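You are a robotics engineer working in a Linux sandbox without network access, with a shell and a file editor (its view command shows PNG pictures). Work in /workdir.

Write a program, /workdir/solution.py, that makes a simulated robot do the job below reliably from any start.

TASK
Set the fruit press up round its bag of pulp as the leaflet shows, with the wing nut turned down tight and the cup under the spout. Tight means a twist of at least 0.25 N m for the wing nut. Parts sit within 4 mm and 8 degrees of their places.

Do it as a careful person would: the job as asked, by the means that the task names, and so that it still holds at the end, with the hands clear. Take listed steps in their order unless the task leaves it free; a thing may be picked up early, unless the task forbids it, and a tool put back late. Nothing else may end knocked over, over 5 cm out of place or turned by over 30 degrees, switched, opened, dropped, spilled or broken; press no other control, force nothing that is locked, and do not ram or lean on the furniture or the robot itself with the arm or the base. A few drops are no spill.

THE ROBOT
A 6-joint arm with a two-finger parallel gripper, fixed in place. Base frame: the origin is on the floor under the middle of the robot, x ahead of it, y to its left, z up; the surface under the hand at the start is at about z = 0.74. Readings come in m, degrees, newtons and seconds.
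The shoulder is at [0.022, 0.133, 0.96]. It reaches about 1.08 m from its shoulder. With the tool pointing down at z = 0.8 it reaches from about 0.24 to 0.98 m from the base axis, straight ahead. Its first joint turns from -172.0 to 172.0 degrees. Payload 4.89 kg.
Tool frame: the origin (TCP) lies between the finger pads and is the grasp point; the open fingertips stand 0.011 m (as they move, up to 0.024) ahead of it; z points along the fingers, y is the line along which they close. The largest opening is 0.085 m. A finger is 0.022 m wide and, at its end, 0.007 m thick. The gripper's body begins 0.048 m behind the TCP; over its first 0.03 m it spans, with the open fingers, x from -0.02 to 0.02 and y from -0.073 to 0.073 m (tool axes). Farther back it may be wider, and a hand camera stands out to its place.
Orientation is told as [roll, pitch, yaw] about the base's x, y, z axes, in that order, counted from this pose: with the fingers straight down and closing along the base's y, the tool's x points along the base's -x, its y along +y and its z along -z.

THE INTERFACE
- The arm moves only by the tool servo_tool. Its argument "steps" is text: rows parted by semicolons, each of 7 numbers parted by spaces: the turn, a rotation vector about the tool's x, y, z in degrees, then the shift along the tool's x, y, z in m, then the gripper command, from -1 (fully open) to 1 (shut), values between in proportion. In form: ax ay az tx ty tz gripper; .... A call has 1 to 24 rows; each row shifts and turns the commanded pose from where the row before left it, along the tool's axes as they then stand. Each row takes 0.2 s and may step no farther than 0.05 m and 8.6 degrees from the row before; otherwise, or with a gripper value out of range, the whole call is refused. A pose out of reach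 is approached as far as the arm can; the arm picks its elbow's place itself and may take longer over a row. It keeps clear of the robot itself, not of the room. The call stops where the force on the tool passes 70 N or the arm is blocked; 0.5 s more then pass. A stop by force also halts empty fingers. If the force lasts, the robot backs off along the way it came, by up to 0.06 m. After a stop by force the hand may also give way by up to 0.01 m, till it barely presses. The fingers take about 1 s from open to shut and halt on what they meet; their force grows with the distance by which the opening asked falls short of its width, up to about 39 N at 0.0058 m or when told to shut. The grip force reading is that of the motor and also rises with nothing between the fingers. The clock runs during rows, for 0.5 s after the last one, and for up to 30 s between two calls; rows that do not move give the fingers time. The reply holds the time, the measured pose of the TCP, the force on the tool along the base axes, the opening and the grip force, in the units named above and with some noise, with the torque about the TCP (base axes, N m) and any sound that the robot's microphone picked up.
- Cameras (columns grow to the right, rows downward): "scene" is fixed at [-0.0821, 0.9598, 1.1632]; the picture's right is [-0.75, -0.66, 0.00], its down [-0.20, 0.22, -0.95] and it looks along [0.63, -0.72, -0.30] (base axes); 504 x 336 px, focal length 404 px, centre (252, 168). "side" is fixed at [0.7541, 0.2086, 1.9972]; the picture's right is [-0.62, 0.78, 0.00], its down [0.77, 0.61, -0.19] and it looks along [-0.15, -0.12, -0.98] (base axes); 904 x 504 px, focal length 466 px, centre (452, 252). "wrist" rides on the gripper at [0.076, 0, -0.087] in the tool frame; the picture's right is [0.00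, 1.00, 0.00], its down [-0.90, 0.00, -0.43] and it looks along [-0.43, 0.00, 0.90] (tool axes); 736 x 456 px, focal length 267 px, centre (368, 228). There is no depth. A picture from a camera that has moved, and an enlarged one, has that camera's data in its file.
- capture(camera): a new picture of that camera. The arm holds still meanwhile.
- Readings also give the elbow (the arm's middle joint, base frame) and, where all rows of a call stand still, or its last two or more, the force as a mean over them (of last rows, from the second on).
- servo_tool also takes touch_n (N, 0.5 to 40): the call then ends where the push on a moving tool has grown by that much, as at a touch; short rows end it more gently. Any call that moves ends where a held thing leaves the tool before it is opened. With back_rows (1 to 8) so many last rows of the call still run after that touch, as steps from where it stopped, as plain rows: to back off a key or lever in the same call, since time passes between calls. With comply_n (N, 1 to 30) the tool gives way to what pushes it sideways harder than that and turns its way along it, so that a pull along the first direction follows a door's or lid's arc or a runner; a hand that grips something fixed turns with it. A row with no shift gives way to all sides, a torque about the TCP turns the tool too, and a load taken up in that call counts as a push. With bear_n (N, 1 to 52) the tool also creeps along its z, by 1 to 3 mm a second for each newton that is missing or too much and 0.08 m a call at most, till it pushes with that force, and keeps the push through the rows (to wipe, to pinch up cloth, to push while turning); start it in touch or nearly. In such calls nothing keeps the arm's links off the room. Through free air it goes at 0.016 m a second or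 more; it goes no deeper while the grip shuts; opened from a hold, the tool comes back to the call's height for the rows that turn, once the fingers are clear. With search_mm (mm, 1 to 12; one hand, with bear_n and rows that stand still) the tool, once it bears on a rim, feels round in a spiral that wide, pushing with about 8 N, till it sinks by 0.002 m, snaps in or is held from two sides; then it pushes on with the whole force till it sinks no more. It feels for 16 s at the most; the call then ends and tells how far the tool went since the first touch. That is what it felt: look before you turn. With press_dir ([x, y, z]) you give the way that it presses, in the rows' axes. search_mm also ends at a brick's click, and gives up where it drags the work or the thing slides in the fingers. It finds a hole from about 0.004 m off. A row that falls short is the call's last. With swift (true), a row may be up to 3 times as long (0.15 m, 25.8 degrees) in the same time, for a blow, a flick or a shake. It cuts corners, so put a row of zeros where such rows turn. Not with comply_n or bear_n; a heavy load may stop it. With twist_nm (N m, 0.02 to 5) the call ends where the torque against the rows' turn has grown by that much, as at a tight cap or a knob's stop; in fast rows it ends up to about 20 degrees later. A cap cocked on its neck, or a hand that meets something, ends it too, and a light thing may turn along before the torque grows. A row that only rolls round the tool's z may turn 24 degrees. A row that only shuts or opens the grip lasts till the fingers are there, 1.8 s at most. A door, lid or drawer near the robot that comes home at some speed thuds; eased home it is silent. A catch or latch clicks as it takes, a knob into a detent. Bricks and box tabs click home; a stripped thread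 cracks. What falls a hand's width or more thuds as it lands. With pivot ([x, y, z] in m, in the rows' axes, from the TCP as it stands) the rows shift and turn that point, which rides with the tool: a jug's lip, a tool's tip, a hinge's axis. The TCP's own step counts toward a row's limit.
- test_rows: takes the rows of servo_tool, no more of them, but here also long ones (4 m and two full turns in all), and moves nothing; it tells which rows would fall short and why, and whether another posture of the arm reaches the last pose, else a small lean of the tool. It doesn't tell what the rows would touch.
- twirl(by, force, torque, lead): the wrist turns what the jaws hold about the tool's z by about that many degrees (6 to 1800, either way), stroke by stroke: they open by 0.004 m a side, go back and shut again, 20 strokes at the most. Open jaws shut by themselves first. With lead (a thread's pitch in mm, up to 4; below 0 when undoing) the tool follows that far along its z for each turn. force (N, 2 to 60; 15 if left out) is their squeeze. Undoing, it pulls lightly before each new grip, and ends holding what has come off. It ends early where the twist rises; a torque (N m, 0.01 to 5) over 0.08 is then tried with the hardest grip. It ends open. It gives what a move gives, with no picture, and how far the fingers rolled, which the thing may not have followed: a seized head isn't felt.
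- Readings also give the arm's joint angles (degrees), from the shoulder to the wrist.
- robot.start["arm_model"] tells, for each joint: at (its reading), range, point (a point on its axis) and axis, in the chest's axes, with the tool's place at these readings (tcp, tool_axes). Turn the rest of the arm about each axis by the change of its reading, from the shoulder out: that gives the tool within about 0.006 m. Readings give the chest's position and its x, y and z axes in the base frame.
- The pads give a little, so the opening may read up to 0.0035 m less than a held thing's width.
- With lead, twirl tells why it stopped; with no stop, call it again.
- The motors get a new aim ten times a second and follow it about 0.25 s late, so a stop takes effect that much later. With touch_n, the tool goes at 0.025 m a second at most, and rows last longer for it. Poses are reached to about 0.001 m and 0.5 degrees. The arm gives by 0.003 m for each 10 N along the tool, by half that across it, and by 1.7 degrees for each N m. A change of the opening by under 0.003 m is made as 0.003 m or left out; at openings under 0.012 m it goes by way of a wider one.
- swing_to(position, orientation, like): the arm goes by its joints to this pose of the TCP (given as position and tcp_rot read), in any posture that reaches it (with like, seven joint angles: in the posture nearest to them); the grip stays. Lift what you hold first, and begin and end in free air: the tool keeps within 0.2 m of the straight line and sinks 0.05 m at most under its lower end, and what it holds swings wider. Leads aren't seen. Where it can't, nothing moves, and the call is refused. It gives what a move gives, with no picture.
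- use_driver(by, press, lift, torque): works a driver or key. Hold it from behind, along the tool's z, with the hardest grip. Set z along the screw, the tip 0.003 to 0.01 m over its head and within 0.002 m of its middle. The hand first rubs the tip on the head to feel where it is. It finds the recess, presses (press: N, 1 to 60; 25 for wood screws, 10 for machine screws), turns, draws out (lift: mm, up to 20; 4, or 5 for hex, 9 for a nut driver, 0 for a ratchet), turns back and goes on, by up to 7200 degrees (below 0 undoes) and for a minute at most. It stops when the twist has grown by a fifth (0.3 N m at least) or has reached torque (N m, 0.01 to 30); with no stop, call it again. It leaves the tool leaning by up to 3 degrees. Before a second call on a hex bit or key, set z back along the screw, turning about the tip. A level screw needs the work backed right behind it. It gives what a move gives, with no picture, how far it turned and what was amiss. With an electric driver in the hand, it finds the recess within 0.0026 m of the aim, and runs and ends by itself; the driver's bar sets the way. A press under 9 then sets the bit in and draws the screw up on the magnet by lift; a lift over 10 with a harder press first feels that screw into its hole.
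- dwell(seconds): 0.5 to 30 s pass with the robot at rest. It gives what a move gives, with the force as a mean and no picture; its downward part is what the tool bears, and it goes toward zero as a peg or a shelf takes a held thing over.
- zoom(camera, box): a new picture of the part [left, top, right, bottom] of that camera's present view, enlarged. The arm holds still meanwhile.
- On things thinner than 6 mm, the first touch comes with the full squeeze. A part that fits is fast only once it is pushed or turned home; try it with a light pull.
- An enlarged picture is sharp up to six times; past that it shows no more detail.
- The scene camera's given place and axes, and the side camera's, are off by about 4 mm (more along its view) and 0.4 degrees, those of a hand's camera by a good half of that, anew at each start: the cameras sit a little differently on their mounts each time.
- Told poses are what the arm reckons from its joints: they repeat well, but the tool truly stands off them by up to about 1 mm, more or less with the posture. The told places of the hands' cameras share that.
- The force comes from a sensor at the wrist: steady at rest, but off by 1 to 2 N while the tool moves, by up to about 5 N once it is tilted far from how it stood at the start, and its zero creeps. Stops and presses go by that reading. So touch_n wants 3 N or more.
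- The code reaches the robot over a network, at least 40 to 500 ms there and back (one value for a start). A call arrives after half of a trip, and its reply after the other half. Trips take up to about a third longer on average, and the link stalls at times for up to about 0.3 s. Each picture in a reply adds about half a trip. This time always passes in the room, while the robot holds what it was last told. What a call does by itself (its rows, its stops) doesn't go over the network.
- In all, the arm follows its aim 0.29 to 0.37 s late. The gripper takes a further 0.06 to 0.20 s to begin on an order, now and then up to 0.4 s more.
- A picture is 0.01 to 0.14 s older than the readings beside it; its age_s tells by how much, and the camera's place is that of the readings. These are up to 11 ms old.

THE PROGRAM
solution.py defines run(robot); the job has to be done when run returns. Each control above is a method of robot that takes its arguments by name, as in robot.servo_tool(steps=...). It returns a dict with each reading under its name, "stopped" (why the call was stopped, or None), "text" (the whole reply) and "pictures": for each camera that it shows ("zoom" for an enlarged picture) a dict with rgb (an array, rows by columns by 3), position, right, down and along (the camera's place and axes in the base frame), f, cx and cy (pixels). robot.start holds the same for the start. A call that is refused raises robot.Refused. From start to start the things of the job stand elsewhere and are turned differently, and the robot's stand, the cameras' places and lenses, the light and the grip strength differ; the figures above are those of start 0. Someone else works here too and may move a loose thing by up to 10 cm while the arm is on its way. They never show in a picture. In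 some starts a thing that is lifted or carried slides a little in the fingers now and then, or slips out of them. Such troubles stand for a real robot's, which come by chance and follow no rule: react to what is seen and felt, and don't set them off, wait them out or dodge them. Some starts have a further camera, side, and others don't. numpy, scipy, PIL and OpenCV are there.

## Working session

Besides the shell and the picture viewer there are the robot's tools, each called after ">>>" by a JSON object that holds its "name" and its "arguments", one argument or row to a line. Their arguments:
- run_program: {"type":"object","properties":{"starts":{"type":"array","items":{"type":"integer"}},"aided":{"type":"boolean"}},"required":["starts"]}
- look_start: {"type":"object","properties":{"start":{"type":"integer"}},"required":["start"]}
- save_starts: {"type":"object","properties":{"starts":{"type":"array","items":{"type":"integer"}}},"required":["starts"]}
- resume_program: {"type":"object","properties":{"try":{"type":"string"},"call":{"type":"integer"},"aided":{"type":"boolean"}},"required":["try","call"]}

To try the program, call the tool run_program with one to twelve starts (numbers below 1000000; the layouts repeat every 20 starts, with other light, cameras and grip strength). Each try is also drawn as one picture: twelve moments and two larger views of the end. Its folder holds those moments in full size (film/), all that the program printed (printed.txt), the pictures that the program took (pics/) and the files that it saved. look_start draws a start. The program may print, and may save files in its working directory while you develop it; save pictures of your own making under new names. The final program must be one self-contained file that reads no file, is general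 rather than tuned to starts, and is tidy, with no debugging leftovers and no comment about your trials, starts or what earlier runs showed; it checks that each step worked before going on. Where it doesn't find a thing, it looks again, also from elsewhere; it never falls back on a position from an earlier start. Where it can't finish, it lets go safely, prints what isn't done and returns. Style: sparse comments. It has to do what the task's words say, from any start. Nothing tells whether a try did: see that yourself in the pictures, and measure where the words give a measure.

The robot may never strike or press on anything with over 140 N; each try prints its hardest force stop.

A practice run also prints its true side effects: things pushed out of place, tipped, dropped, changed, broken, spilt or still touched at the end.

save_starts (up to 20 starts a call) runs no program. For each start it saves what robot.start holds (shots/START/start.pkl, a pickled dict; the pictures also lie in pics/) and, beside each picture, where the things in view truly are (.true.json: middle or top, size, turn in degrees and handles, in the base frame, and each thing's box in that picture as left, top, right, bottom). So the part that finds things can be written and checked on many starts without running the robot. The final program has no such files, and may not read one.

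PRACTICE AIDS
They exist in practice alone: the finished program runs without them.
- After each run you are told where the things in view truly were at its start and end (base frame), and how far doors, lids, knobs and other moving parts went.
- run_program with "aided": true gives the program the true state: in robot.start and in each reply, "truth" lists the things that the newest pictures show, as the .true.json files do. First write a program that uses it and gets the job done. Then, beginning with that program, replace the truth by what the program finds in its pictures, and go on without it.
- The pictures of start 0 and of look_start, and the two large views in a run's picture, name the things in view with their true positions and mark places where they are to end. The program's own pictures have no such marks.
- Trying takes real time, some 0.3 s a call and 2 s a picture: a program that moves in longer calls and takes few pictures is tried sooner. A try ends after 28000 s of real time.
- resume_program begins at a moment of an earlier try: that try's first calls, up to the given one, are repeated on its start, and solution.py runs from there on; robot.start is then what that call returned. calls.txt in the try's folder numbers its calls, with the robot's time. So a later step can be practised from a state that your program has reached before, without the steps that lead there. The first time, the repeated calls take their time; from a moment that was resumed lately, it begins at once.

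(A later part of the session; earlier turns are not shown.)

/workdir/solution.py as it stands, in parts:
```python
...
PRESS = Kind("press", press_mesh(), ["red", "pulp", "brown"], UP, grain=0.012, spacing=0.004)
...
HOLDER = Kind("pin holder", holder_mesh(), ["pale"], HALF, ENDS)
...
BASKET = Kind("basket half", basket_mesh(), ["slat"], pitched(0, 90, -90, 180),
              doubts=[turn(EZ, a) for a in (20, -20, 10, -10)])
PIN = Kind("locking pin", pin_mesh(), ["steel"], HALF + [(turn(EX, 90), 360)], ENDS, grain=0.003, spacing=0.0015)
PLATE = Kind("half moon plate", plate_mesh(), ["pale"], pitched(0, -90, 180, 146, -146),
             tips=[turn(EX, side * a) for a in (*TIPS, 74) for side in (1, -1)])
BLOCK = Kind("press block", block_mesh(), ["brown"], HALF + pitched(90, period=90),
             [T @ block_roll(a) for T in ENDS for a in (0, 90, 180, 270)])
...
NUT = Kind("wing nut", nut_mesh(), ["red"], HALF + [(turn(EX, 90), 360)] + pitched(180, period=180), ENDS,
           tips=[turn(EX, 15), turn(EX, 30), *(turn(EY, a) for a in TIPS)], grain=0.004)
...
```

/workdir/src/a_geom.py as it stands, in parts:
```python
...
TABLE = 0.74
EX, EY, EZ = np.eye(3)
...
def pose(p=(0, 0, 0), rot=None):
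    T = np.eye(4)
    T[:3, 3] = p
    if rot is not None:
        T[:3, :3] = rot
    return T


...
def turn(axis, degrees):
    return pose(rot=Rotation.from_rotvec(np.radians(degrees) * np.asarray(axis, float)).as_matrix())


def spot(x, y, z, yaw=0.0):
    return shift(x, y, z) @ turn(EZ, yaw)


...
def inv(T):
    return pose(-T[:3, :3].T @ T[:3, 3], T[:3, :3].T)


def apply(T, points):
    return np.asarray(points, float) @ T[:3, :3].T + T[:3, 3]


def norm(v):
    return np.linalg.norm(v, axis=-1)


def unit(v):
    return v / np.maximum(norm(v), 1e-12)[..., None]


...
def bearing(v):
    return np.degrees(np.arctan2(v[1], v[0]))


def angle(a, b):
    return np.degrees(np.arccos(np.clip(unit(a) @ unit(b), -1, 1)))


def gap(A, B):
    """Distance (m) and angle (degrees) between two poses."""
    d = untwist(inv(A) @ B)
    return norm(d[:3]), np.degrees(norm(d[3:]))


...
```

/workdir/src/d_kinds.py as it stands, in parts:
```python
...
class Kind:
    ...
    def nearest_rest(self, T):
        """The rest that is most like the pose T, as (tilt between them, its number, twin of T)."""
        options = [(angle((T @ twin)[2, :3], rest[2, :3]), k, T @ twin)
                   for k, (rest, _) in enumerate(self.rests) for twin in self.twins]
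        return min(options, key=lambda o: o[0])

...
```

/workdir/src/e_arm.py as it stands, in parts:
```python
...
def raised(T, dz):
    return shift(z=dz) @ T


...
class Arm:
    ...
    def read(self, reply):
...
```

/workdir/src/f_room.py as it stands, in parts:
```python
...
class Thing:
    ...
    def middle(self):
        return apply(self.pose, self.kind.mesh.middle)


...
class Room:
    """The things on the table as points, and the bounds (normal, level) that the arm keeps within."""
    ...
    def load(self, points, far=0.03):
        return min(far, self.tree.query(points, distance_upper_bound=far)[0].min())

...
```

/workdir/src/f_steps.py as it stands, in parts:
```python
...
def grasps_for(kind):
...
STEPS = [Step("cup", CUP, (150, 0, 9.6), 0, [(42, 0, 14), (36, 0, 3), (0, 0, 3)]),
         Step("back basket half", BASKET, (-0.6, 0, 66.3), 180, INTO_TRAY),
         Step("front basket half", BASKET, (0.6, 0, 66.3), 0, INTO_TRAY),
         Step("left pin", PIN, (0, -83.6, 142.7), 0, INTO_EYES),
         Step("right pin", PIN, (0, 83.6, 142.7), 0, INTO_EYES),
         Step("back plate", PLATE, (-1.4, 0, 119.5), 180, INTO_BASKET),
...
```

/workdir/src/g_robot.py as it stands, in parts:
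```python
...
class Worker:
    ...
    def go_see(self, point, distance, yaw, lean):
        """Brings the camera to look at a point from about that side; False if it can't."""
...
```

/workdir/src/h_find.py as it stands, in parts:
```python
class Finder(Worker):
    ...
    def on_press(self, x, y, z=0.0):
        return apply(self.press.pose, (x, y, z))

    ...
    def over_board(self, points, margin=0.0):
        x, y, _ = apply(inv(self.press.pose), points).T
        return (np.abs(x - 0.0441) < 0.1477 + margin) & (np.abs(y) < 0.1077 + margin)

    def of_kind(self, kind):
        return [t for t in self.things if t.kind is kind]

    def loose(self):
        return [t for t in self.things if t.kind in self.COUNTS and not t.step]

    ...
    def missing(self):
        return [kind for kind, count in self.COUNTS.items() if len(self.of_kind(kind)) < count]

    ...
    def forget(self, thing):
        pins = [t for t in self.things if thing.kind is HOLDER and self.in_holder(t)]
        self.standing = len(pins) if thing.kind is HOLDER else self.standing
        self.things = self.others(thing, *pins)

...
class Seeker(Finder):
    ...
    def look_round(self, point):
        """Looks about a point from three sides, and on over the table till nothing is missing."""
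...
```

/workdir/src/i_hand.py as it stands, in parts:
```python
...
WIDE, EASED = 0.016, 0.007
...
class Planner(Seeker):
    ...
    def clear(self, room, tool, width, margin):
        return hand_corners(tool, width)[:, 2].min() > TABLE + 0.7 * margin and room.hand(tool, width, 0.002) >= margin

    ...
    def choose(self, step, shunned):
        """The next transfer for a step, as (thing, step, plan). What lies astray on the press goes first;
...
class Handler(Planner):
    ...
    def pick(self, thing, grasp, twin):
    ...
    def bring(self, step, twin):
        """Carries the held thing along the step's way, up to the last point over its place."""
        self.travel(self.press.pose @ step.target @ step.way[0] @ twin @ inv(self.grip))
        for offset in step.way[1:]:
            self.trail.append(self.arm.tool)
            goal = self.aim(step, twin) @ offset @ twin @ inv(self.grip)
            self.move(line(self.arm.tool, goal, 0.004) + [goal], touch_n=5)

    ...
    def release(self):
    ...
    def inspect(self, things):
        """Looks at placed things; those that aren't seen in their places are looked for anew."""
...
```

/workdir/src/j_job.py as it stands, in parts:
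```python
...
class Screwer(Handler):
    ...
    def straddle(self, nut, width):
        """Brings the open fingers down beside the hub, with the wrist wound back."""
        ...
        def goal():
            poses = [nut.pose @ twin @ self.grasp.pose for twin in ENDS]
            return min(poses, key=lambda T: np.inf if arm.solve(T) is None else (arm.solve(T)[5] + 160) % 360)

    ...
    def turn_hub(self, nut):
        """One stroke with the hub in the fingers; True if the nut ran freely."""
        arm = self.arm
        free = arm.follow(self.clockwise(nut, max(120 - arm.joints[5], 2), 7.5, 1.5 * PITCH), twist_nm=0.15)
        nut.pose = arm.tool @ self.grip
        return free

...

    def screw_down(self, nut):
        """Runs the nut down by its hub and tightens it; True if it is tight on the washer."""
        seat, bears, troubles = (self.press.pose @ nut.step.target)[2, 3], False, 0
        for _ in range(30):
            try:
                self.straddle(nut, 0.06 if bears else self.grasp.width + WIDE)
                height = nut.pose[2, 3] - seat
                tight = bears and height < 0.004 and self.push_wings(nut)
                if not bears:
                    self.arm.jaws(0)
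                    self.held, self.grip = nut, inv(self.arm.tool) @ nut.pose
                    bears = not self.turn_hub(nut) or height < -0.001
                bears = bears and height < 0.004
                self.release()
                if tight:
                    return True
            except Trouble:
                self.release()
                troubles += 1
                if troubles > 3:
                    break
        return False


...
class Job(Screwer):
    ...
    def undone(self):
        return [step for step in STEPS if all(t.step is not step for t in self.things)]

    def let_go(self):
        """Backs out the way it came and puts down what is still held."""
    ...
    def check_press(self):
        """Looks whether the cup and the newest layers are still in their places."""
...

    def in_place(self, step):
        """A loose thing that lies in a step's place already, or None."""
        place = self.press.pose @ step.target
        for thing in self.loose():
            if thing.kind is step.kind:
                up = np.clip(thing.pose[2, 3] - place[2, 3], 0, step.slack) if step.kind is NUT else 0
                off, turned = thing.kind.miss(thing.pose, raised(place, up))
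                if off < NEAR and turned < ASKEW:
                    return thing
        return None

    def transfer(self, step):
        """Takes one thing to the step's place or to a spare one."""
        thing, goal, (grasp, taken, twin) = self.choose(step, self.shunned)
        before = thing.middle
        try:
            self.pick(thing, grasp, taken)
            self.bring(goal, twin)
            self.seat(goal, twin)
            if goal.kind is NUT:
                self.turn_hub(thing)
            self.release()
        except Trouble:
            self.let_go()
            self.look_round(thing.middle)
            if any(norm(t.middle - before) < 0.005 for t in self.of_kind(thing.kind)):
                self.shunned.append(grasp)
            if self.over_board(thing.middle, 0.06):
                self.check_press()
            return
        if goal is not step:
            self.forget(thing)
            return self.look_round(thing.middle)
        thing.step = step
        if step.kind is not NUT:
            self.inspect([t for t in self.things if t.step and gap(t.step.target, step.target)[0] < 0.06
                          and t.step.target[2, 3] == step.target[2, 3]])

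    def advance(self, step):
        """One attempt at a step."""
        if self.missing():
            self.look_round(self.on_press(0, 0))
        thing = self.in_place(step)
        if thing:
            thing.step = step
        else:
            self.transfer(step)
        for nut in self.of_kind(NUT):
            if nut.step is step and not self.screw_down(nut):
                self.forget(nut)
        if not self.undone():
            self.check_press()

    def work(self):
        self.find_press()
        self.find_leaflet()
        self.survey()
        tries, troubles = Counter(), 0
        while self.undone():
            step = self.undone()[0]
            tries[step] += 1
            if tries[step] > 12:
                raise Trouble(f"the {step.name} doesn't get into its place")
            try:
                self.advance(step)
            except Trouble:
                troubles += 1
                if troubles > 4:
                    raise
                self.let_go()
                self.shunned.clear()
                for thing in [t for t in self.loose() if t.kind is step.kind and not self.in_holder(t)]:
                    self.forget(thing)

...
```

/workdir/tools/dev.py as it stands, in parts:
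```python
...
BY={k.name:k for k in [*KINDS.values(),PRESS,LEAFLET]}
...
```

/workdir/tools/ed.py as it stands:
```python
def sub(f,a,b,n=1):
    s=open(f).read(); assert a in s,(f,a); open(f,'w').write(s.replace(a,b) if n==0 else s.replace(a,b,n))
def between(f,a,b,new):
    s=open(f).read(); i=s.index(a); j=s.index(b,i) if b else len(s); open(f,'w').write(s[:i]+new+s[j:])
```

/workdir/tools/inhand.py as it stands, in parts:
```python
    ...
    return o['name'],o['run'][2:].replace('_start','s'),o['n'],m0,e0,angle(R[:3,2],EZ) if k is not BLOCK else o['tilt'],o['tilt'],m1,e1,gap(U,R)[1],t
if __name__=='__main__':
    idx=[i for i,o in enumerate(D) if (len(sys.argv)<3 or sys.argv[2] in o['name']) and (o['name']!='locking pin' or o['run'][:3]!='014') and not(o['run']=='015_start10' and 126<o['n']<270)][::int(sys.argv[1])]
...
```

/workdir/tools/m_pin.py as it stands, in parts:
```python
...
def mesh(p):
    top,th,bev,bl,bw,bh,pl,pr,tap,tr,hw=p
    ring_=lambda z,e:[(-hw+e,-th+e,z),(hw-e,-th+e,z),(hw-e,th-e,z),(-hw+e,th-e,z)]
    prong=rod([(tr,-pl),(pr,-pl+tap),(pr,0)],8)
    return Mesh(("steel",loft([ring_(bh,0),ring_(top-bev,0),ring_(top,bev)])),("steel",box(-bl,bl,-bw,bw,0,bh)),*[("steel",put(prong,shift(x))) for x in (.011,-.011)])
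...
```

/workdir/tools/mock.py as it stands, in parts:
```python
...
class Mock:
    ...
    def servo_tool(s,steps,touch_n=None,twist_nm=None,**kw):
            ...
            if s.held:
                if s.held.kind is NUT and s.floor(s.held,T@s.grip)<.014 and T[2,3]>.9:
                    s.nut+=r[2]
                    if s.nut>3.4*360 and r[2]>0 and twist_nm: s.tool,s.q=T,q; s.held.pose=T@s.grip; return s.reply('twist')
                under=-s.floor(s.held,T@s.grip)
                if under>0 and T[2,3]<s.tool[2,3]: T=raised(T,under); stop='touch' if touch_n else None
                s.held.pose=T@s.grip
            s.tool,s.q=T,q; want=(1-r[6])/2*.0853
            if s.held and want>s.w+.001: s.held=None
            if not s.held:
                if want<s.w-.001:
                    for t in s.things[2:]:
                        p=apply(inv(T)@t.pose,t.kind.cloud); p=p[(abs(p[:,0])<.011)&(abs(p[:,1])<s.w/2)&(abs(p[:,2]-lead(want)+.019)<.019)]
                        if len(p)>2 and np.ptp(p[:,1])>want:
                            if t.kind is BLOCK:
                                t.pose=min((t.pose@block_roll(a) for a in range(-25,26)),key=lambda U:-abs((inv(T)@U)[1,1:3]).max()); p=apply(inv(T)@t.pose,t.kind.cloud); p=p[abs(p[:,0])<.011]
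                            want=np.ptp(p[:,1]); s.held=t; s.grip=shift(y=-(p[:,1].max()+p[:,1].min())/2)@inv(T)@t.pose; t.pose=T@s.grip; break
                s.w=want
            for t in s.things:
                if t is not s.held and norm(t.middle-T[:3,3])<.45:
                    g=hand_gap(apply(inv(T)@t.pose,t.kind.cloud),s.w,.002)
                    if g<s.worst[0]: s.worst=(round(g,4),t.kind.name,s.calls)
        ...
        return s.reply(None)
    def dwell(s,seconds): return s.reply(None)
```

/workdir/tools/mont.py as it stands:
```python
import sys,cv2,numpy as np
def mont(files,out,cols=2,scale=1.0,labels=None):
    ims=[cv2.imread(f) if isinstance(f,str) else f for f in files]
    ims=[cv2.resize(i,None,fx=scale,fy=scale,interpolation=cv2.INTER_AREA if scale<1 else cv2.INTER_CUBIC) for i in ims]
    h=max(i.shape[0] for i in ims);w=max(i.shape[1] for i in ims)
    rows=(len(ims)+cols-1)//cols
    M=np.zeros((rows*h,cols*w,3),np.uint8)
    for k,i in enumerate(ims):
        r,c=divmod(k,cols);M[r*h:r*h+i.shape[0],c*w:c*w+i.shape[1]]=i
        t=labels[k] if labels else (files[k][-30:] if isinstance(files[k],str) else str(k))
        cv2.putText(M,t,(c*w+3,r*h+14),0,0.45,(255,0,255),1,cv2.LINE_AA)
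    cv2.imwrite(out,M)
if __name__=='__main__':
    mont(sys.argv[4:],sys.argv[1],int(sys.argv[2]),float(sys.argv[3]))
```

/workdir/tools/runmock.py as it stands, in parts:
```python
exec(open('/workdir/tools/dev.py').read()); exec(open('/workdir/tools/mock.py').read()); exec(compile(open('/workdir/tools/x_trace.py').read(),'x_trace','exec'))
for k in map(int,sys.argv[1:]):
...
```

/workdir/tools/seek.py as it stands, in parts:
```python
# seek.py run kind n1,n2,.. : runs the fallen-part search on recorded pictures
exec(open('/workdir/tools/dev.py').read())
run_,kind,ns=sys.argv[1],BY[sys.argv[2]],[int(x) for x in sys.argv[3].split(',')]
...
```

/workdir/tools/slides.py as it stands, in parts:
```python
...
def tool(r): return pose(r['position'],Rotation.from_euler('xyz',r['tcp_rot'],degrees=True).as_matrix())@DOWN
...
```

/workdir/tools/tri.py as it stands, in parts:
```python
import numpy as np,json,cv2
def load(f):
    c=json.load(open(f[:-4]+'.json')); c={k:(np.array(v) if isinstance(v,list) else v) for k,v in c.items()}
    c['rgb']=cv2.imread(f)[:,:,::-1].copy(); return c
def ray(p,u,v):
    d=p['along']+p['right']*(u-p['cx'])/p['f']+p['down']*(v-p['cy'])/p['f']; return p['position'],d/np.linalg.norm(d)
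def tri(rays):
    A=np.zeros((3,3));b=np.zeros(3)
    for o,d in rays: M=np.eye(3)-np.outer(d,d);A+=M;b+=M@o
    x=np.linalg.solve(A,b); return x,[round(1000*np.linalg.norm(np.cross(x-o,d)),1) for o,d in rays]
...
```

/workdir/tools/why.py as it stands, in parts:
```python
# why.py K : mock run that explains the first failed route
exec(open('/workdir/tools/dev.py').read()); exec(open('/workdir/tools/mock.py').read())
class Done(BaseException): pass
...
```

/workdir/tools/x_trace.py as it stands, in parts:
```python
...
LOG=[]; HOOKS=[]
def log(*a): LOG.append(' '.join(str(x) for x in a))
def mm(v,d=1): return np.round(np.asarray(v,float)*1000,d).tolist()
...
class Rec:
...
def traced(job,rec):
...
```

```bash
cd /workdir; export OMP_NUM_THREADS=1; python3 - <<'E'
exec(open('tools/ed.py').read())
sub('src/j_job.py','''    def screw_down(self, nut):
        """Runs the nut down by its hub and tightens it; True if it is tight on the washer."""
        seat, bears, troubles = (self.press.pose @ nut.step.target)[2, 3], False, 0
''','''    def screw_down(self, nut, step):
        """Runs the nut down by its hub and tightens it; True if it is tight on the washer."""
        seat, bears, troubles = (self.press.pose @ step.target)[2, 3], False, 0
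''')
sub('src/j_job.py',"self.straddle(nut, 0.06 if bears else self.grasp.width + WIDE)","self.straddle(nut, 0.06 if bears else grasps_for(NUT)[0].width + WIDE)")
between('src/j_job.py','    def transfer(self, step):','    def work(self):','''    def transfer(self, step):
        """Takes one thing to a spare place or to the step's; in that case it is returned."""
        thing, goal, (grasp, taken, twin) = self.choose(step, self.shunned)
        before = thing.middle
        try:
            self.pick(thing, grasp, taken)
            self.bring(goal, twin)
            self.seat(goal, twin)
            if goal.kind is NUT:
                self.turn_hub(thing)
            self.release()
            if goal is step:
                return thing
            self.forget(thing)
        except Trouble:
            self.let_go()
        self.look_round(thing.middle)
        if any(norm(t.middle - before) < 0.005 for t in self.of_kind(thing.kind)):
            self.shunned.append(grasp)
        if self.over_board(thing.middle, 0.06):
            self.check_press()
        return None

    def advance(self, step):
        """One attempt at a step."""
        if step.kind in self.missing():
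            self.look_round(self.on_press(0, 0))
        found = self.in_place(step)
        thing = found or self.transfer(step)
        if thing and step.kind is not NUT:
            thing.step = step
            if not found:
                self.inspect([t for t in self.of_kind(step.kind) if t.step and t.step.target[2, 3] == step.target[2, 3]
                              and norm(t.middle - thing.middle) < 0.1])
        elif thing and self.screw_down(thing, step):
            thing.step = step
            self.check_press()
        elif thing:
            self.forget(thing)

''')
sub('tools/mock.py',"            if s.held and want>s.w+.001: s.held=None\n","""            if s.held and want>s.w+.001:
                t=s.held; s.held=None
                if apply(t.pose,t.kind.mesh.points)[:,2].min()<.744:
                    rest=t.kind.nearest_rest(t.pose); tip=min([99]+[angle((t.pose@w)[2,:3],u[2,:3]) for u in t.kind.tips for w in t.kind.twins])
                    s.lay(t,t.kind.rests[0][0] if tip<3 else t.kind.rests[rest[1]][0],t.pose if tip<3 else rest[2])
""")
sub('tools/mock.py',"    def dwell(s,seconds)","""    def lay(s,t,rest,T):
        up=T[2,:3]; m=pose(t.kind.mesh.middle); L=T@m@turn(unit(np.cross(rest[2,:3],up)),angle(up,rest[2,:3]))@inv(m)
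        t.pose=raised(L,.74-apply(L,t.kind.mesh.points)[:,2].min())
    def dwell(s,seconds)""")
E
cat > tools/dropmock.py <<'E'
# dropmock.py K kind rest [seed]: the first part of that kind slips and lies in that rest; only its steps are run
exec(open('/workdir/tools/dev.py').read()); exec(open('/workdir/tools/mock.py').read()); exec(compile(open('/workdir/tools/x_trace.py').read(),'x_trace','exec'))
def trial(k,kind,r,seed):
    rng=np.random.default_rng(seed); LOG.clear(); t0=time.time(); m=Mock(k); rec=Rec(m); job=Job(rec); traced(job,rec); job.grey=np.log(np.full(3,156.))
    first=[s.kind for s in STEPS].index(kind)
    for st in STEPS[:first]:
        t=next(t for t in m.things if t.kind is st.kind and not t.step); t.pose=m.P@st.target; t.step=st
    for t in m.things: u=Thing(t.kind,t.pose.copy()); u.step=t.step; job.things.append(u)
    job.press=job.things[0]; job.standing=2
    def hook(s):
        if s.held and s.held.pose[2,3]>.77 and rng.random()<.2:
            t=s.held; s.held=None; s.w=0; s.hook=None; room=Room([u for u in s.things if u is not t],[])
            for reach in np.linspace(.03,.3,300):
                T=spot(*(t.middle[:2]+rng.uniform(-reach,reach,2)),.74,rng.uniform(0,360))@kind.rests[r][0]
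                if room.load(apply(T,kind.cloud))>.012 and not job.over_board(apply(T,kind.cloud)).any() and apply(inv(s.P)@T,kind.cloud)[:,0].max()<.235: break
            t.pose=T; log('  DROP',mm(apply(inv(s.P),t.middle),0)); return 'stopped in row 1: the held thing left the tool'
    m.hook=hook
    try:
        for n in range(6):
            if job.undone()[0] is STEPS[first]: job.advance(STEPS[first])
    except Exception: log(traceback.format_exc()[-600:])
    ok=job.undone()[:1]!=[STEPS[first]]
    # the dropped one must be usable too
    if ok and kind in (BASKET,PIN,PLATE,BLOCK):
        try:
            for n in range(8):
                if job.undone()[0].kind is kind and any(t.kind.nearest_rest(t.pose)[1] for t in job.loose()): job.advance(job.undone()[0])
        except Exception: log(traceback.format_exc()[-600:]); ok=False
    print('#',k,kind.name,r,'OK' if ok else 'FAIL',f'{time.time()-t0:.0f}s',m.worst)
    print('\n'.join(l[:170] for l in LOG if any(w in l for w in ('plan','!','DROP','locate','recover','review','Error','Trouble','File','in_place'))),flush=True)
for a in sys.argv[1:]:
    k,name,r,*seed=a.split(':'); trial(int(k),next(v for n,v in BY.items() if name in n and v not in(HOLDER,PRESS)),int(r),int(seed[0]) if seed else 0)
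E
(timeout 570 python3 tools/dropmock.py 0:disc:0 0:disc:1 0:disc:2 1:washer:1 2:nut:1 2:nut:2 > /tmp/o1 2>&1 & timeout 570 python3 tools/dropmock.py 3:cup:1 3:cup:2 4:pin:1 5:basket:1 > /tmp/o2 2>&1; wait); cat /tmp/o1 /tmp/o2
```

```text
# 0 pressure disc 0 OK 24s (0.002, 'press', 1)
  0 plan w34.0 at[0.0, 0.0, 12.0] bite2.0 lean 10/10 0.1s
  DROP [-98.0, -452.0, 9.0]
  ! 10 move Trouble the arm stopped in row 1: the held thing left the tool
  23 locate pressure  0.79[-98,-452,9]r0+0 0.45[-98,-452,-3]r1+0 0.45[-98,-452,-3]r1+0 7s
  34 locate pressure  0.79[-98,-452,9]r0+0 0.40[-98,-452,-3]r1+0 0.40[-98,-452,-3]r1+0 8s
  34 recover True [-98,-452,9]r0+0
  34 plan w34.0 at[0.0, 0.0, 12.0] bite4.0 lean 0/0 0.0s
# 0 pressure disc 1 OK 35s (0.002, 'press', 1)
  0 plan w34.0 at[0.0, 0.0, 12.0] bite2.0 lean 10/10 0.0s
  DROP [-98.0, -452.0, 9.0]
  ! 10 move Trouble the arm stopped in row 1: the held thing left the tool
  23 locate pressure  0.98[-98,-452,9]r1+0 4s
  34 locate pressure  0.99[-98,-452,9]r1+0 3s
  34 recover True [-98,-452,9]r1+0
  34 plan none pressure disc 0.0s
  34 plan none spare place 0.1s
  34 plan none spare place 0.1s
  34 plan none spare place 0.1s
  34 plan none spare place 0.1s
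  34 plan none spare place 0.3s
  34 plan none spare place 0.2s
  34 plan SPARE w66.0 at[0.0, 0.0, 3.0] bite2.0 lean 53/72 0.4s
  62 locate pressure  0.80[85,-300,9]r0+1 0.42[85,-300,-3]r1+3 0.42[85,-300,-3]r1+1 6s
  74 locate pressure  0.80[85,-300,9]r0+0 0.40[85,-300,-3]r1+0 0.40[85,-300,-3]r1+0 8s
  74 recover True [85,-300,9]r0+0
  74 plan w34.0 at[0.0, 0.0, 12.0] bite4.0 lean 0/0 0.0s
# 0 pressure disc 2 OK 36s (0.002, 'press', 1)
  0 plan w34.0 at[0.0, 0.0, 12.0] bite2.0 lean 10/10 0.0s
  DROP [-101.0, -450.0, 17.0]
  ! 10 move Trouble the arm stopped in row 1: the held thing left the tool
  23 locate pressure  0.95[-101,-450,17]r2+0 4s
  34 locate pressure  0.96[-101,-450,17]r2+2 3s
  34 recover True [-101,-450,17]r2+0
  34 plan none pressure disc 0.0s
  34 plan none spare place 0.1s
  34 plan none spare place 0.1s
  34 plan SPARE w66.0 at[0.0, 0.0, 3.0] bite9.0 lean 54/65 0.3s
  62 locate pressure  0.80[82,-300,9]r0+0 0.43[82,-300,-4]r1+2 0.43[82,-300,-4]r1+2 7s
  74 locate pressure  0.80[82,-300,9]r0+0 0.40[82,-300,-3]r1+0 0.40[82,-300,-3]r1+0 9s
  74 recover True [82,-300,9]r0+0
  74 plan w34.0 at[0.0, 0.0, 12.0] bite4.0 lean 0/0 0.0s
# 1 thrust washer 1 OK 41s (0.002, 'press', 1)
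  0 plan w38.0 at[0.0, 0.0, 5.0] bite3.0 lean 0/0 0.1s
  DROP [-45.0, 468.0, 19.0]
  ! 10 move Trouble the arm stopped in row 1: the held thing left the tool
  22 locate thrust wa 0.94[-45,468,19]r1+1 0.92[-45,468,19]r1+2 0.92[-45,468,19]r1+2 7s
  34 locate thrust wa 0.99[-45,468,19]r1+1 0.95[-45,468,19]r1+1 3s
  34 recover True [-45,468,19]r1+0
  34 plan w38.0 at[6.0, 0.0, 5.0] bite3.0 lean 30/60 23.6s
# 2 wing nut 1 OK 44s (np.float64(-0.0035), 'wing nut', 126)
  0 plan w32.0 at[0.0, 0.0, 13.0] bite8.0 lean 0/0 0.1s
  DROP [153.0, -217.0, 16.0]
  ! 9 move Trouble the arm stopped in row 1: the held thing left the tool
  21 locate wing nut 0.98[153,-217,16]r1+0 0.70[154,-219,13]r0+7 0.51[153,-219,19]r2+6 9s
  33 locate wing nut 0.97[153,-217,16]r1+0 0.38[153,-219,13]r0+18 0.37[153,-219,13]r0+19 7s
  33 recover True [153,-217,16]r1+0
  33 plan none wing nut 0.0s
  33 plan none spare place 0.2s
  33 plan none spare place 0.1s
  33 plan none spare place 0.1s
  33 plan none spare place 0.1s
  33 plan SPARE w11.8 at[31.0, 0.0, 16.0] bite7.0 lean 0/60 0.1s
  60 locate wing nut 0.97[120,-280,13]r0+0 0.73[121,-277,15]r1+7 0.73[121,-277,15]r1+7 9s
  72 locate wing nut 0.97[120,-280,13]r0+0 0.40[121,-278,15]r1+18 0.40[121,-278,15]r1+18 7s
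  72 recover True [120,-280,13]r0+0
  72 plan w32.0 at[0.0, 0.0, 13.0] bite8.0 lean 0/0 0.0s
Traceback (most recent call last):
  File "/workdir/tools/dropmock.py", line 20, in trial
    if job.undone()[0] is STEPS[first]: job.advance(STEPS[first])
       ~~~~~~~
# 2 wing nut 2 OK 44s (np.float64(-0.0035), 'wing nut', 128)
  0 plan w32.0 at[0.0, 0.0, 13.0] bite8.0 lean 0/0 0.0s
  DROP [153.0, -217.0, 13.0]
  ! 9 move Trouble the arm stopped in row 1: the held thing left the tool
  21 locate wing nut 0.97[153,-217,13]r2+0 0.54[153,-217,8]r0+2 0.53[153,-217,8]r0+1 8s
  33 locate wing nut 0.98[153,-217,13]r2+0 0.48[154,-217,12]r0+5 0.48[154,-217,12]r0+5 7s
  33 recover True [153,-217,13]r2+0
  33 plan none wing nut 0.0s
  33 plan none spare place 0.0s
  33 plan none spare place 0.0s
  33 plan none spare place 0.0s
  33 plan none spare place 0.0s
  33 plan none spare place 0.0s
  33 plan none spare place 0.0s
  33 plan none spare place 0.0s
  33 plan none spare place 0.0s
  33 plan none spare place 0.1s
  33 plan none spare place 0.1s
  33 plan SPARE w32.0 at[0.0, 0.0, 13.0] bite4.0 lean 65/60 0.1s
  61 locate wing nut 0.97[122,-279,13]r0+0 0.74[124,-281,16]r1+4 0.74[124,-281,16]r1+4 8s
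  73 locate wing nut 0.97[122,-279,13]r0+0 0.38[124,-281,15]r1+19 0.38[124,-281,15]r1+19 7s
  73 recover True [122,-279,13]r0+0
  73 plan w32.0 at[0.0, 0.0, 13.0] bite8.0 lean 0/0 0.0s
Traceback (most recent call last):
  File "/workdir/tools/dropmock.py", line 20, in trial
    if job.undone()[0] is STEPS[first]: job.advance(STEPS[first])
       ~~~~~~~
# 3 cup 1 OK 29s (0.002, 'locking pin', 1)
  0 plan w56.2 at[0.0, 0.0, 31.0] bite8.0 lean 0/0 0.1s
  DROP [56.0, -484.0, 27.0]
  ! 11 move Trouble the arm stopped in row 1: the held thing left the tool
  23 locate cup 0.86[57,-483,28]r1+2 12s
  35 locate cup 0.88[56,-484,27]r1+0 8s
  35 recover True [56,-484,27]r1+0
  35 plan w56.2 at[0.0, 0.0, 31.0] bite8.0 lean 37/53 0.3s
# 3 cup 2 FAIL 43s (0.002, 'locking pin', 1)
  0 plan w56.2 at[0.0, 0.0, 31.0] bite8.0 lean 0/0 0.0s
  DROP [56.0, -484.0, 21.0]
  ! 11 move Trouble the arm stopped in row 1: the held thing left the tool
  23 locate cup 0.83[56,-483,21]r2+1 0.05[56,-484,21]r0+0 11s
  35 locate cup 0.96[56,-484,21]r2+0 0.01[63,-486,18]r1+6 0.00[40,-484,28]r2+5 3s
  35 recover True [56,-484,21]r2+0
  35 plan none cup 0.0s
  35 plan none spare place 0.0s
  35 plan none spare place 0.0s
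  35 plan SPARE w56.2 at[0.0, 0.0, 31.0] bite2.0 lean 53/40 0.1s
  61 locate cup 0.87[-120,-480,26]r1+2 12s
  71 locate cup 0.83[-120,-480,27]r1+2 9s
  71 recover True [-120,-480,27]r1+0
  71 plan none cup 0.0s
  71 plan none spare place 0.0s
  71 plan none spare place 0.0s
  ! 71 choose Trouble no cup is found that can be gripped
x_trace", line 55, in do
  File "/workdir/src/j_job.py", line 171, in advance
    thing = found or self.transfer(step)
                     ~~~~~~~~~~~~~^^^^^^
  File "/w
# 4 locking pin 1 OK 178s (0.002, 'press', 1)
  0 plan w21.8 at[0.0, 0.0, 20.0] bite5.0 lean 0/0 0.2s
  DROP [169.0, 287.0, 3.0]
  ! 7 move Trouble the arm stopped in row 1: the held thing left the tool
  19 locate locking p 0.81[169,287,3]r1+4 0.50[166,281,23]r0+9 0.49[-1,81,141]r0+6 9s
  31 locate locking p 0.51[169,287,3]r1+0 0.26[166,288,3]r1+2 0.26[166,288,3]r1+2 9s
  31 recover True [169,287,3]r1+0
  38 plan w21.8 at[0.0, 0.0, 20.0] bite5.0 lean 0/0 0.0s
  57 plan w21.8 at[0.0, 3.0, 15.0] bite0.0 lean 25/65 0.3s
  ! 62 pick Trouble the locking pin has moved
  74 locate locking p 0.88[169,287,3]r1+1 0.60[-4,82,143]r0+10 0.50[166,289,24]r0+1 9s
  86 locate locking p 0.51[169,287,3]r1+0 0.26[166,288,3]r1+1 0.26[166,288,3]r1+1 9s
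  86 recover True [169,287,3]r1+0
  86 plan w21.8 at[0.0, -3.0, 15.0] bite0.0 lean 25/65 0.1s
  ! 91 pick Trouble the locking pin has moved
  103 locate locking p 0.88[169,287,3]r1+1 0.59[-8,74,136]r0+24 0.47[166,286,3]r1+6 9s
  115 locate locking p 0.51[169,287,3]r1+0 0.26[166,288,3]r1+2 0.26[166,288,3]r1+2 9s
  115 recover True [169,287,3]r1+0
  115 plan w21.8 at[0.0, -4.0, 11.0] bite0.0 lean 30/60 0.1s
  ! 120 pick Trouble the locking pin has moved
  132 locate locking p 0.87[169,287,3]r1+1 0.62[-3,82,143]r0+8 0.50[166,290,24]r0+1 9s
  144 locate locking p 0.51[169,287,3]r1+0 0.26[166,288,3]r1+2 0.26[166,288,3]r1+2 8s
  144 recover True [169,287,3]r1+0
  144 plan w21.8 at[0.0, 4.0, 11.0] bite0.0 lean 30/60 0.1s
  ! 149 pick Trouble the locking pin has moved
  161 locate locking p 0.87[169,287,3]r1+1 0.59[-4,81,143]r0+6 0.50[166,289,24]r0+1 9s
  173 locate locking p 0.51[169,287,3]r1+0 0.26[166,288,3]r1+1 0.26[166,288,3]r1+1 8s
  173 recover True [169,287,3]r1+0
  173 plan w21.8 at[0.0, 4.0, 15.0] bite0.0 lean 30/60 0.1s
  ! 178 pick Trouble the locking pin has moved
  190 locate locking p 0.87[169,287,3]r1+1 0.59[-5,80,143]r0+9 0.51[166,290,23]r0+9 8s
  202 locate locking p 0.50[169,287,3]r1+0 0.26[166,288,3]r1+2 0.26[166,288,3]r1+2 8s
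  202 recover True [169,287,3]r1+0
  202 plan w21.8 at[0.0, -4.0, 15.0] bite0.0 lean 30/60 0.1s
  ! 207 pick Trouble the locking pin has moved
  219 locate locking p 0.88[169,287,3]r1+2 0.65[-5,80,138]r0+9 0.51[166,291,23]r0+5 8s
  231 locate locking p 0.52[169,287,3]r1+0 0.27[166,288,3]r1+2 0.27[166,288,3]r1+2 8s
  231 recover True [169,287,3]r1+0
  231 plan w21.8 at[0.0, 4.0, 11.0] bite0.0 lean 25/65 0.2s
  ! 235 pick Trouble the locking pin has moved
  247 locate locking p 0.87[169,287,3]r1+1 0.60[-7,76,138]r0+20 0.50[166,289,24]r0+1 8s
  259 locate locking p 0.50[169,287,3]r1+0 0.26[166,288,3]r1+2 0.26[166,288,3]r1+2 8s
  259 recover True [169,287,3]r1+0
  259 plan w21.8 at[0.0, -4.0, 11.0] bite0.0 lean 25/65 0.1s
  ! 263 pick Trouble the locking pin has moved
  275 locate locking p 0.88[169,287,3]r1+2 0.58[-3,83,144]r0+7 0.51[166,290,24]r0+1 8s
  287 locate locking p 0.51[169,287,3]r1+0 0.26[166,288,3]r1+1 0.26[166,288,3]r1+1 8s
  287 recover True [169,287,3]r1+0
# 5 basket half 1 FAIL 44s (0.002, 'press', 1)
  0 plan w10.1 at[70.0, 0.0, 78.0] bite11.0 lean 20/20 0.4s
  DROP [-202.0, -202.0, 36.0]
  ! 9 move Trouble the arm stopped in row 1: the held thing left the tool
  22 locate basket ha 0.90[-202,-202,36]r1+0 0.78[-202,-202,36]r1+0 0.78[-202,-202,36]r1+0 19s
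  34 locate basket ha 0.94[-202,-202,36]r1+0 0.82[-202,-202,36]r1+0 0.82[-202,-202,36]r1+0 17s
  34 recover True [-202,-202,36]r1+0
  34 plan none back basket half 0.0s
  34 plan w10.1 at[70.0, 0.0, 78.0] bite11.0 lean 20/20 0.1s
  52 plan none front basket half 0.0s
  52 plan none spare place 0.4s
  52 plan none spare place 0.2s
  ! 52 choose Trouble no basket half is found that can be gripped
, line 55, in do
  File "/workdir/src/j_job.py", line 171, in advance
    thing = found or self.transfer(step)
                     ~~~~~~~~~~~~~^^^^^^
  File "/workdir/s
```

```bash
cd /workdir; export OMP_NUM_THREADS=1; cat > tools/planmock.py <<'E'
# planmock.py kind:rest:n[:where] : planning only, with true places; a part of that kind lies in that rest at random spots
exec(open('/workdir/tools/dev.py').read()); exec(open('/workdir/tools/mock.py').read()); exec(compile(open('/workdir/tools/x_trace.py').read(),'x_trace','exec'))
Mock.shot_=Mock.shot; Mock.shot=lambda s,box=None: dict(rgb=np.zeros((456,736,3),np.uint8),position=(s.tool@s.lens)[:3,3],right=(s.tool@s.lens)[:3,0],down=(s.tool@s.lens)[:3,1],along=(s.tool@s.lens)[:3,2],f=266.6,cx=368,cy=228)
class Seer(Job):
    def sync(s):
        s.things=[]
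        for t in s.m.things: u=Thing(t.kind,t.pose.copy()); u.step=t.step; u.true=t; s.things.append(u)
        s.press=s.things[0]
    def recheck(s,t): return True
    def sight(s,step): s.held.pose=s.m.held.pose; s.grip=inv(s.arm.tool)@s.held.pose if gap(s.grip,inv(s.arm.tool)@s.held.pose)[1]<5 else s.grip; return s.press.pose@step.target
    def look_round(s,p,*a): s.go_see(np.r_[p[:2],TABLE],.3,s.back,12); s.sync()
    def check_press(s): pass
    def inspect(s,things):
        for t in things: t.true.step=t.step
    def screw_down(s,*a): return True
def trial(k,kind,r,seed,where,verbose=False):
    rng=np.random.default_rng(seed); LOG.clear(); t0=time.time(); m=Mock(k); rec=Rec(m); job=Seer(rec); job.m=m; traced(job,rec)
    pts=apply(inv(m.P),np.vstack([apply(t.pose,t.kind.mesh.points) for t in m.things]))
    for way in (-EX,EY,-EY): n=m.P[:3,:3]@way; job.bounds.append((n,n@m.P[:3,3]+max((pts@way).max()+.1,.4)))
    last=max(i for i,s in enumerate(STEPS) if s.kind is kind)
    for st in STEPS[:last]:
        t=next(t for t in m.things if t.kind is st.kind and not t.step); t.pose=m.P@st.target; t.step=st
    t=next(t for t in m.things if t.kind is kind and not t.step); job.sync(); room=Room([u for u in m.things if u is not t],[])
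    for reach in np.linspace(.05,.3,900):
        T=spot(*((t.middle+(m.P[:3,3]-t.middle)*rng.random())[:2]+rng.uniform(-reach,reach,2)),.74,rng.uniform(0,360))@kind.rests[r][0]
        ob=job.over_board(apply(T,kind.cloud))
        if ob.all(): T=raised(T,.0096)
        elif ob.any(): continue
        if room.load(apply(raised(T,.0),kind.cloud[apply(T,kind.cloud)[:,2]>.7545 if ob.all() else slice(None)]) if not ob.all() else apply(raised(T,.006),kind.cloud))>.004 and apply(inv(m.P)@T,kind.cloud)[:,0].max()<.235 and norm(apply(inv(m.P)@T,kind.mesh.middle)[:2])>.06 and (where!='t' or not ob.any()): break
    t.pose=T; job.sync(); at=mm(apply(inv(m.P),t.middle),0); err=''
    try:
        for n in range(6):
            if STEPS[last] in job.undone(): job.advance(STEPS[last])
    except Trouble as e: err=str(e)
    ok=STEPS[last] not in job.undone()
    plans=[l.split('plan ')[1].replace('.0','').replace(', ',',') if 'plan' in l else '!'+l.split('Trouble')[1][:40] for l in LOG if ('plan' in l and 'none' not in l) or '!' in l]
    return ok,f'{k}/{seed} {at} yaw{bearing((inv(m.P)@T)[:3,1]):.0f} {time.time()-t0:.0f}s '+' | '.join(plans)[:330],job,m
if __name__=='__main__':
  for a in sys.argv[1:]:
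    name,r,n,*w=a.split(':'); kind=next(v for nm,v in BY.items() if name in nm and v not in(HOLDER,PRESS)); w=w[0] if w else ''
    res=[trial((7*i+3)%20,kind,int(r),i,w)[:2] for i in range(int(n))]
    print('#',kind.name,r,sum(o for o,_ in res),'/',n); 
    for i,(o,l) in enumerate(res):
        if not o or i==0 or '!' in l: print('  ',o,l,flush=True)
E
(timeout 570 python3 tools/planmock.py basket:1:8 basket:2:8 basket:3:8 cup:1:8 cup:2:8 disc:1:8 > /tmp/o1 2>&1 & timeout 570 python3 tools/planmock.py pin:1:12 nut:1:8 nut:2:8 plate:2:6 > /tmp/o2 2>&1; wait); cat /tmp/o1 /tmp/o2
```

```text
# basket half 1 0 / 8
   False 3/0 [115.0, -230.0, 36.0] yaw142 2s ! no basket half is found that can be gri
   False 10/1 [12.0, -219.0, 36.0] yaw56 1s ! no basket half is found that can be gri
   False 17/2 [97.0, -231.0, 36.0] yaw-57 1s ! no basket half is found that can be gri
   False 4/3 [84.0, -245.0, 36.0] yaw120 1s ! no basket half is found that can be gri
   False 11/4 [-39.0, -204.0, 36.0] yaw43 1s ! no basket half is found that can be gri
   False 18/5 [70.0, -242.0, 36.0] yaw-119 1s ! no basket half is found that can be gri
   False 5/6 [8.0, -447.0, 36.0] yaw-122 1s ! no basket half is found that can be gri
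   False 12/7 [88.0, -197.0, 36.0] yaw-74 1s ! no basket half is found that can be gri
# basket half 2 0 / 8
   False 3/0 [115.0, -230.0, 36.0] yaw142 1s ! no basket half is found that can be gri
   False 10/1 [12.0, -219.0, 36.0] yaw56 0s ! no basket half is found that can be gri
   False 17/2 [97.0, -231.0, 36.0] yaw-57 0s ! no basket half is found that can be gri
   False 4/3 [84.0, -245.0, 36.0] yaw120 0s ! no basket half is found that can be gri
   False 11/4 [-39.0, -204.0, 36.0] yaw43 0s ! no basket half is found that can be gri
   False 18/5 [70.0, -242.0, 36.0] yaw-119 0s ! no basket half is found that can be gri
   False 5/6 [8.0, -447.0, 36.0] yaw-122 0s ! no basket half is found that can be gri
   False 12/7 [63.0, -225.0, 36.0] yaw-120 0s ! no basket half is found that can be gri
# basket half 3 0 / 8
   False 3/0 [115.0, -230.0, 44.0] yaw142 2s SPARE w10.1 at[13,69,10] bite11 lean 37/54 0.1s | ! no basket half is found that can be gri
   False 10/1 [12.0, -219.0, 44.0] yaw56 2s SPARE w10.1 at[13,69,10] bite11 lean 37/54 0s | ! no basket half is found that can be gri
   False 17/2 [97.0, -231.0, 44.0] yaw-57 3s SPARE w10.1 at[13,-69,10] bite11 lean 53/38 0s | ! no basket half is found that can be gri
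   False 4/3 [84.0, -245.0, 44.0] yaw120 2s SPARE w10.1 at[13,-69,10] bite11 lean 37/54 0.1s | ! no basket half is found that can be gri
   False 11/4 [-39.0, -204.0, 44.0] yaw43 2s SPARE w10.1 at[13,69,10] bite11 lean 37/54 0.1s | ! no basket half is found that can be gri
   False 18/5 [70.0, -242.0, 44.0] yaw-119 2s SPARE w10.1 at[13,-69,10] bite11 lean 30/61 0.2s | ! no basket half is found that can be gri
   False 5/6 [8.0, -447.0, 44.0] yaw-122 2s SPARE w10.1 at[13,-69,10] bite11 lean 53/38 0s | ! no basket half is found that can be gri
   False 12/7 [88.0, -197.0, 44.0] yaw-74 2s SPARE w10.1 at[13,69,10] bite11 lean 25/65 0.2s | ! no basket half is found that can be gri
# cup 1 8 / 8
   True 3/0 [70.0, -488.0, 27.0] yaw142 2s w56.2 at[0,0,31] bite8 lean 42/45 0.6s
   True 11/4 [49.0, -159.0, 27.0] yaw-27 6s w56.2 at[0,0,31] bite8 lean 22/65 0.8s | ! the arm falls short | w56.2 at[0,0,31] bite8 lean 0/0 0s
# cup 2 6 / 8
   False 3/0 [70.0, -488.0, 21.0] yaw142 1s SPARE w56.2 at[0,0,31] bite2 lean 53/40 0.1s | ! no cup is found that can be gripped
   True 10/1 [65.0, -387.0, 21.0] yaw56 5s SPARE w56.2 at[0,0,31] bite2 lean 53/40 0.1s | w56.2 at[0,0,31] bite8 lean 42/45 0.1s | ! the arm falls short | w56.2 at[0,0,31] bite8 lean 0/0 0s
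   False 4/3 [193.0, -407.0, 21.0] yaw120 1s SPARE w56.2 at[0,0,31] bite2 lean 53/40 0.1s | ! no cup is found that can be gripped
# pressure disc 1 8 / 8
   True 3/0 [-32.0, -211.0, 9.0] yaw-90 4s SPARE w66 at[0,0,3] bite2 lean 53/72 0.5s | w34 at[0,0,12] bite4 lean 0/0 0.1s
# locking pin 1 2 / 12
   False 3/0 [72.0, 1.0, 13.0] yaw-27 16s ! no locking pin is found that can be gri
   False 10/1 [120.0, 67.0, 13.0] yaw56 13s ! no locking pin is found that can be gri
   False 4/3 [88.0, 53.0, 13.0] yaw96 11s ! no locking pin is found that can be gri
   False 11/4 [75.0, 33.0, 13.0] yaw-27 11s ! no locking pin is found that can be gri
   False 5/6 [12.0, 65.0, 13.0] yaw-93 8s ! no locking pin is found that can be gri
   False 12/7 [37.0, 53.0, 13.0] yaw11 10s ! no locking pin is found that can be gri
   False 19/8 [63.0, 46.0, 13.0] yaw-10 12s ! no locking pin is found that can be gri
   False 6/9 [102.0, 133.0, 3.0] yaw177 2s ! no locking pin is found that can be gri
   False 13/10 [97.0, 61.0, 13.0] yaw76 13s ! no locking pin is found that can be gri
   False 0/11 [61.0, 26.0, 13.0] yaw10 16s ! no locking pin is found that can be gri
# wing nut 1 5 / 8
   True 3/0 [87.0, -86.0, 26.0] yaw-85 7s SPARE w11.8 at[31,0,16] bite7 lean 0/60 0.8s | w32 at[0,0,13] bite8 lean 0/0 0s
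   False 17/2 [172.0, -152.0, 16.0] yaw-57 52s SPARE w11.8 at[-31,0,16] bite7 lean 0/60 0.1s | w32 at[0,0,13] bite8 lean 0/0 0s | ! there is no free way | w32 at[0,0,13] bite8 lean 0/0 0s | ! there is no free way | w32 at[0,0,13] bite8 lean 10/10 0s | ! there is no free way | w32 at[0,0,13] bite8 lean 10/10 0s | ! there is no free way | w32 at[0,0,13] bite8 lean 15/15 0s | !
   False 11/4 [9.0, -59.0, 26.0] yaw-61 23s ! no wing nut is found that can be grippe
   False 5/6 [92.0, -47.0, 26.0] yaw90 15s ! no wing nut is found that can be grippe
# wing nut 2 6 / 8
   True 3/0 [87.0, -86.0, 23.0] yaw-85 8s SPARE w11.8 at[31,0,16] bite7 lean 0/0 0.4s | SPARE w32 at[0,0,13] bite4 lean 53/72 0.1s | w32 at[0,0,13] bite8 lean 0/0 0s
   False 11/4 [9.0, -59.0, 23.0] yaw-61 11s ! no wing nut is found that can be grippe
   False 5/6 [92.0, -47.0, 23.0] yaw90 10s ! no wing nut is found that can be grippe
# half moon plate 2 3 / 6
   True 3/0 [32.0, 184.0, 13.0] yaw21 9s SPARE w61.2 at[31,-14,5] bite6 lean 60/65 0.3s | w15 at[31,15,19] bite4 lean 20/20 3.8s
   False 4/3 [97.0, 167.0, 13.0] yaw120 6s ! no half moon plate is found that can be
   False 11/4 [44.0, 62.0, 23.0] yaw-27 9s ! no half moon plate is found that can be
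   False 18/5 [-13.0, 61.0, 23.0] yaw-32 9s ! no half moon plate is found that can be
```

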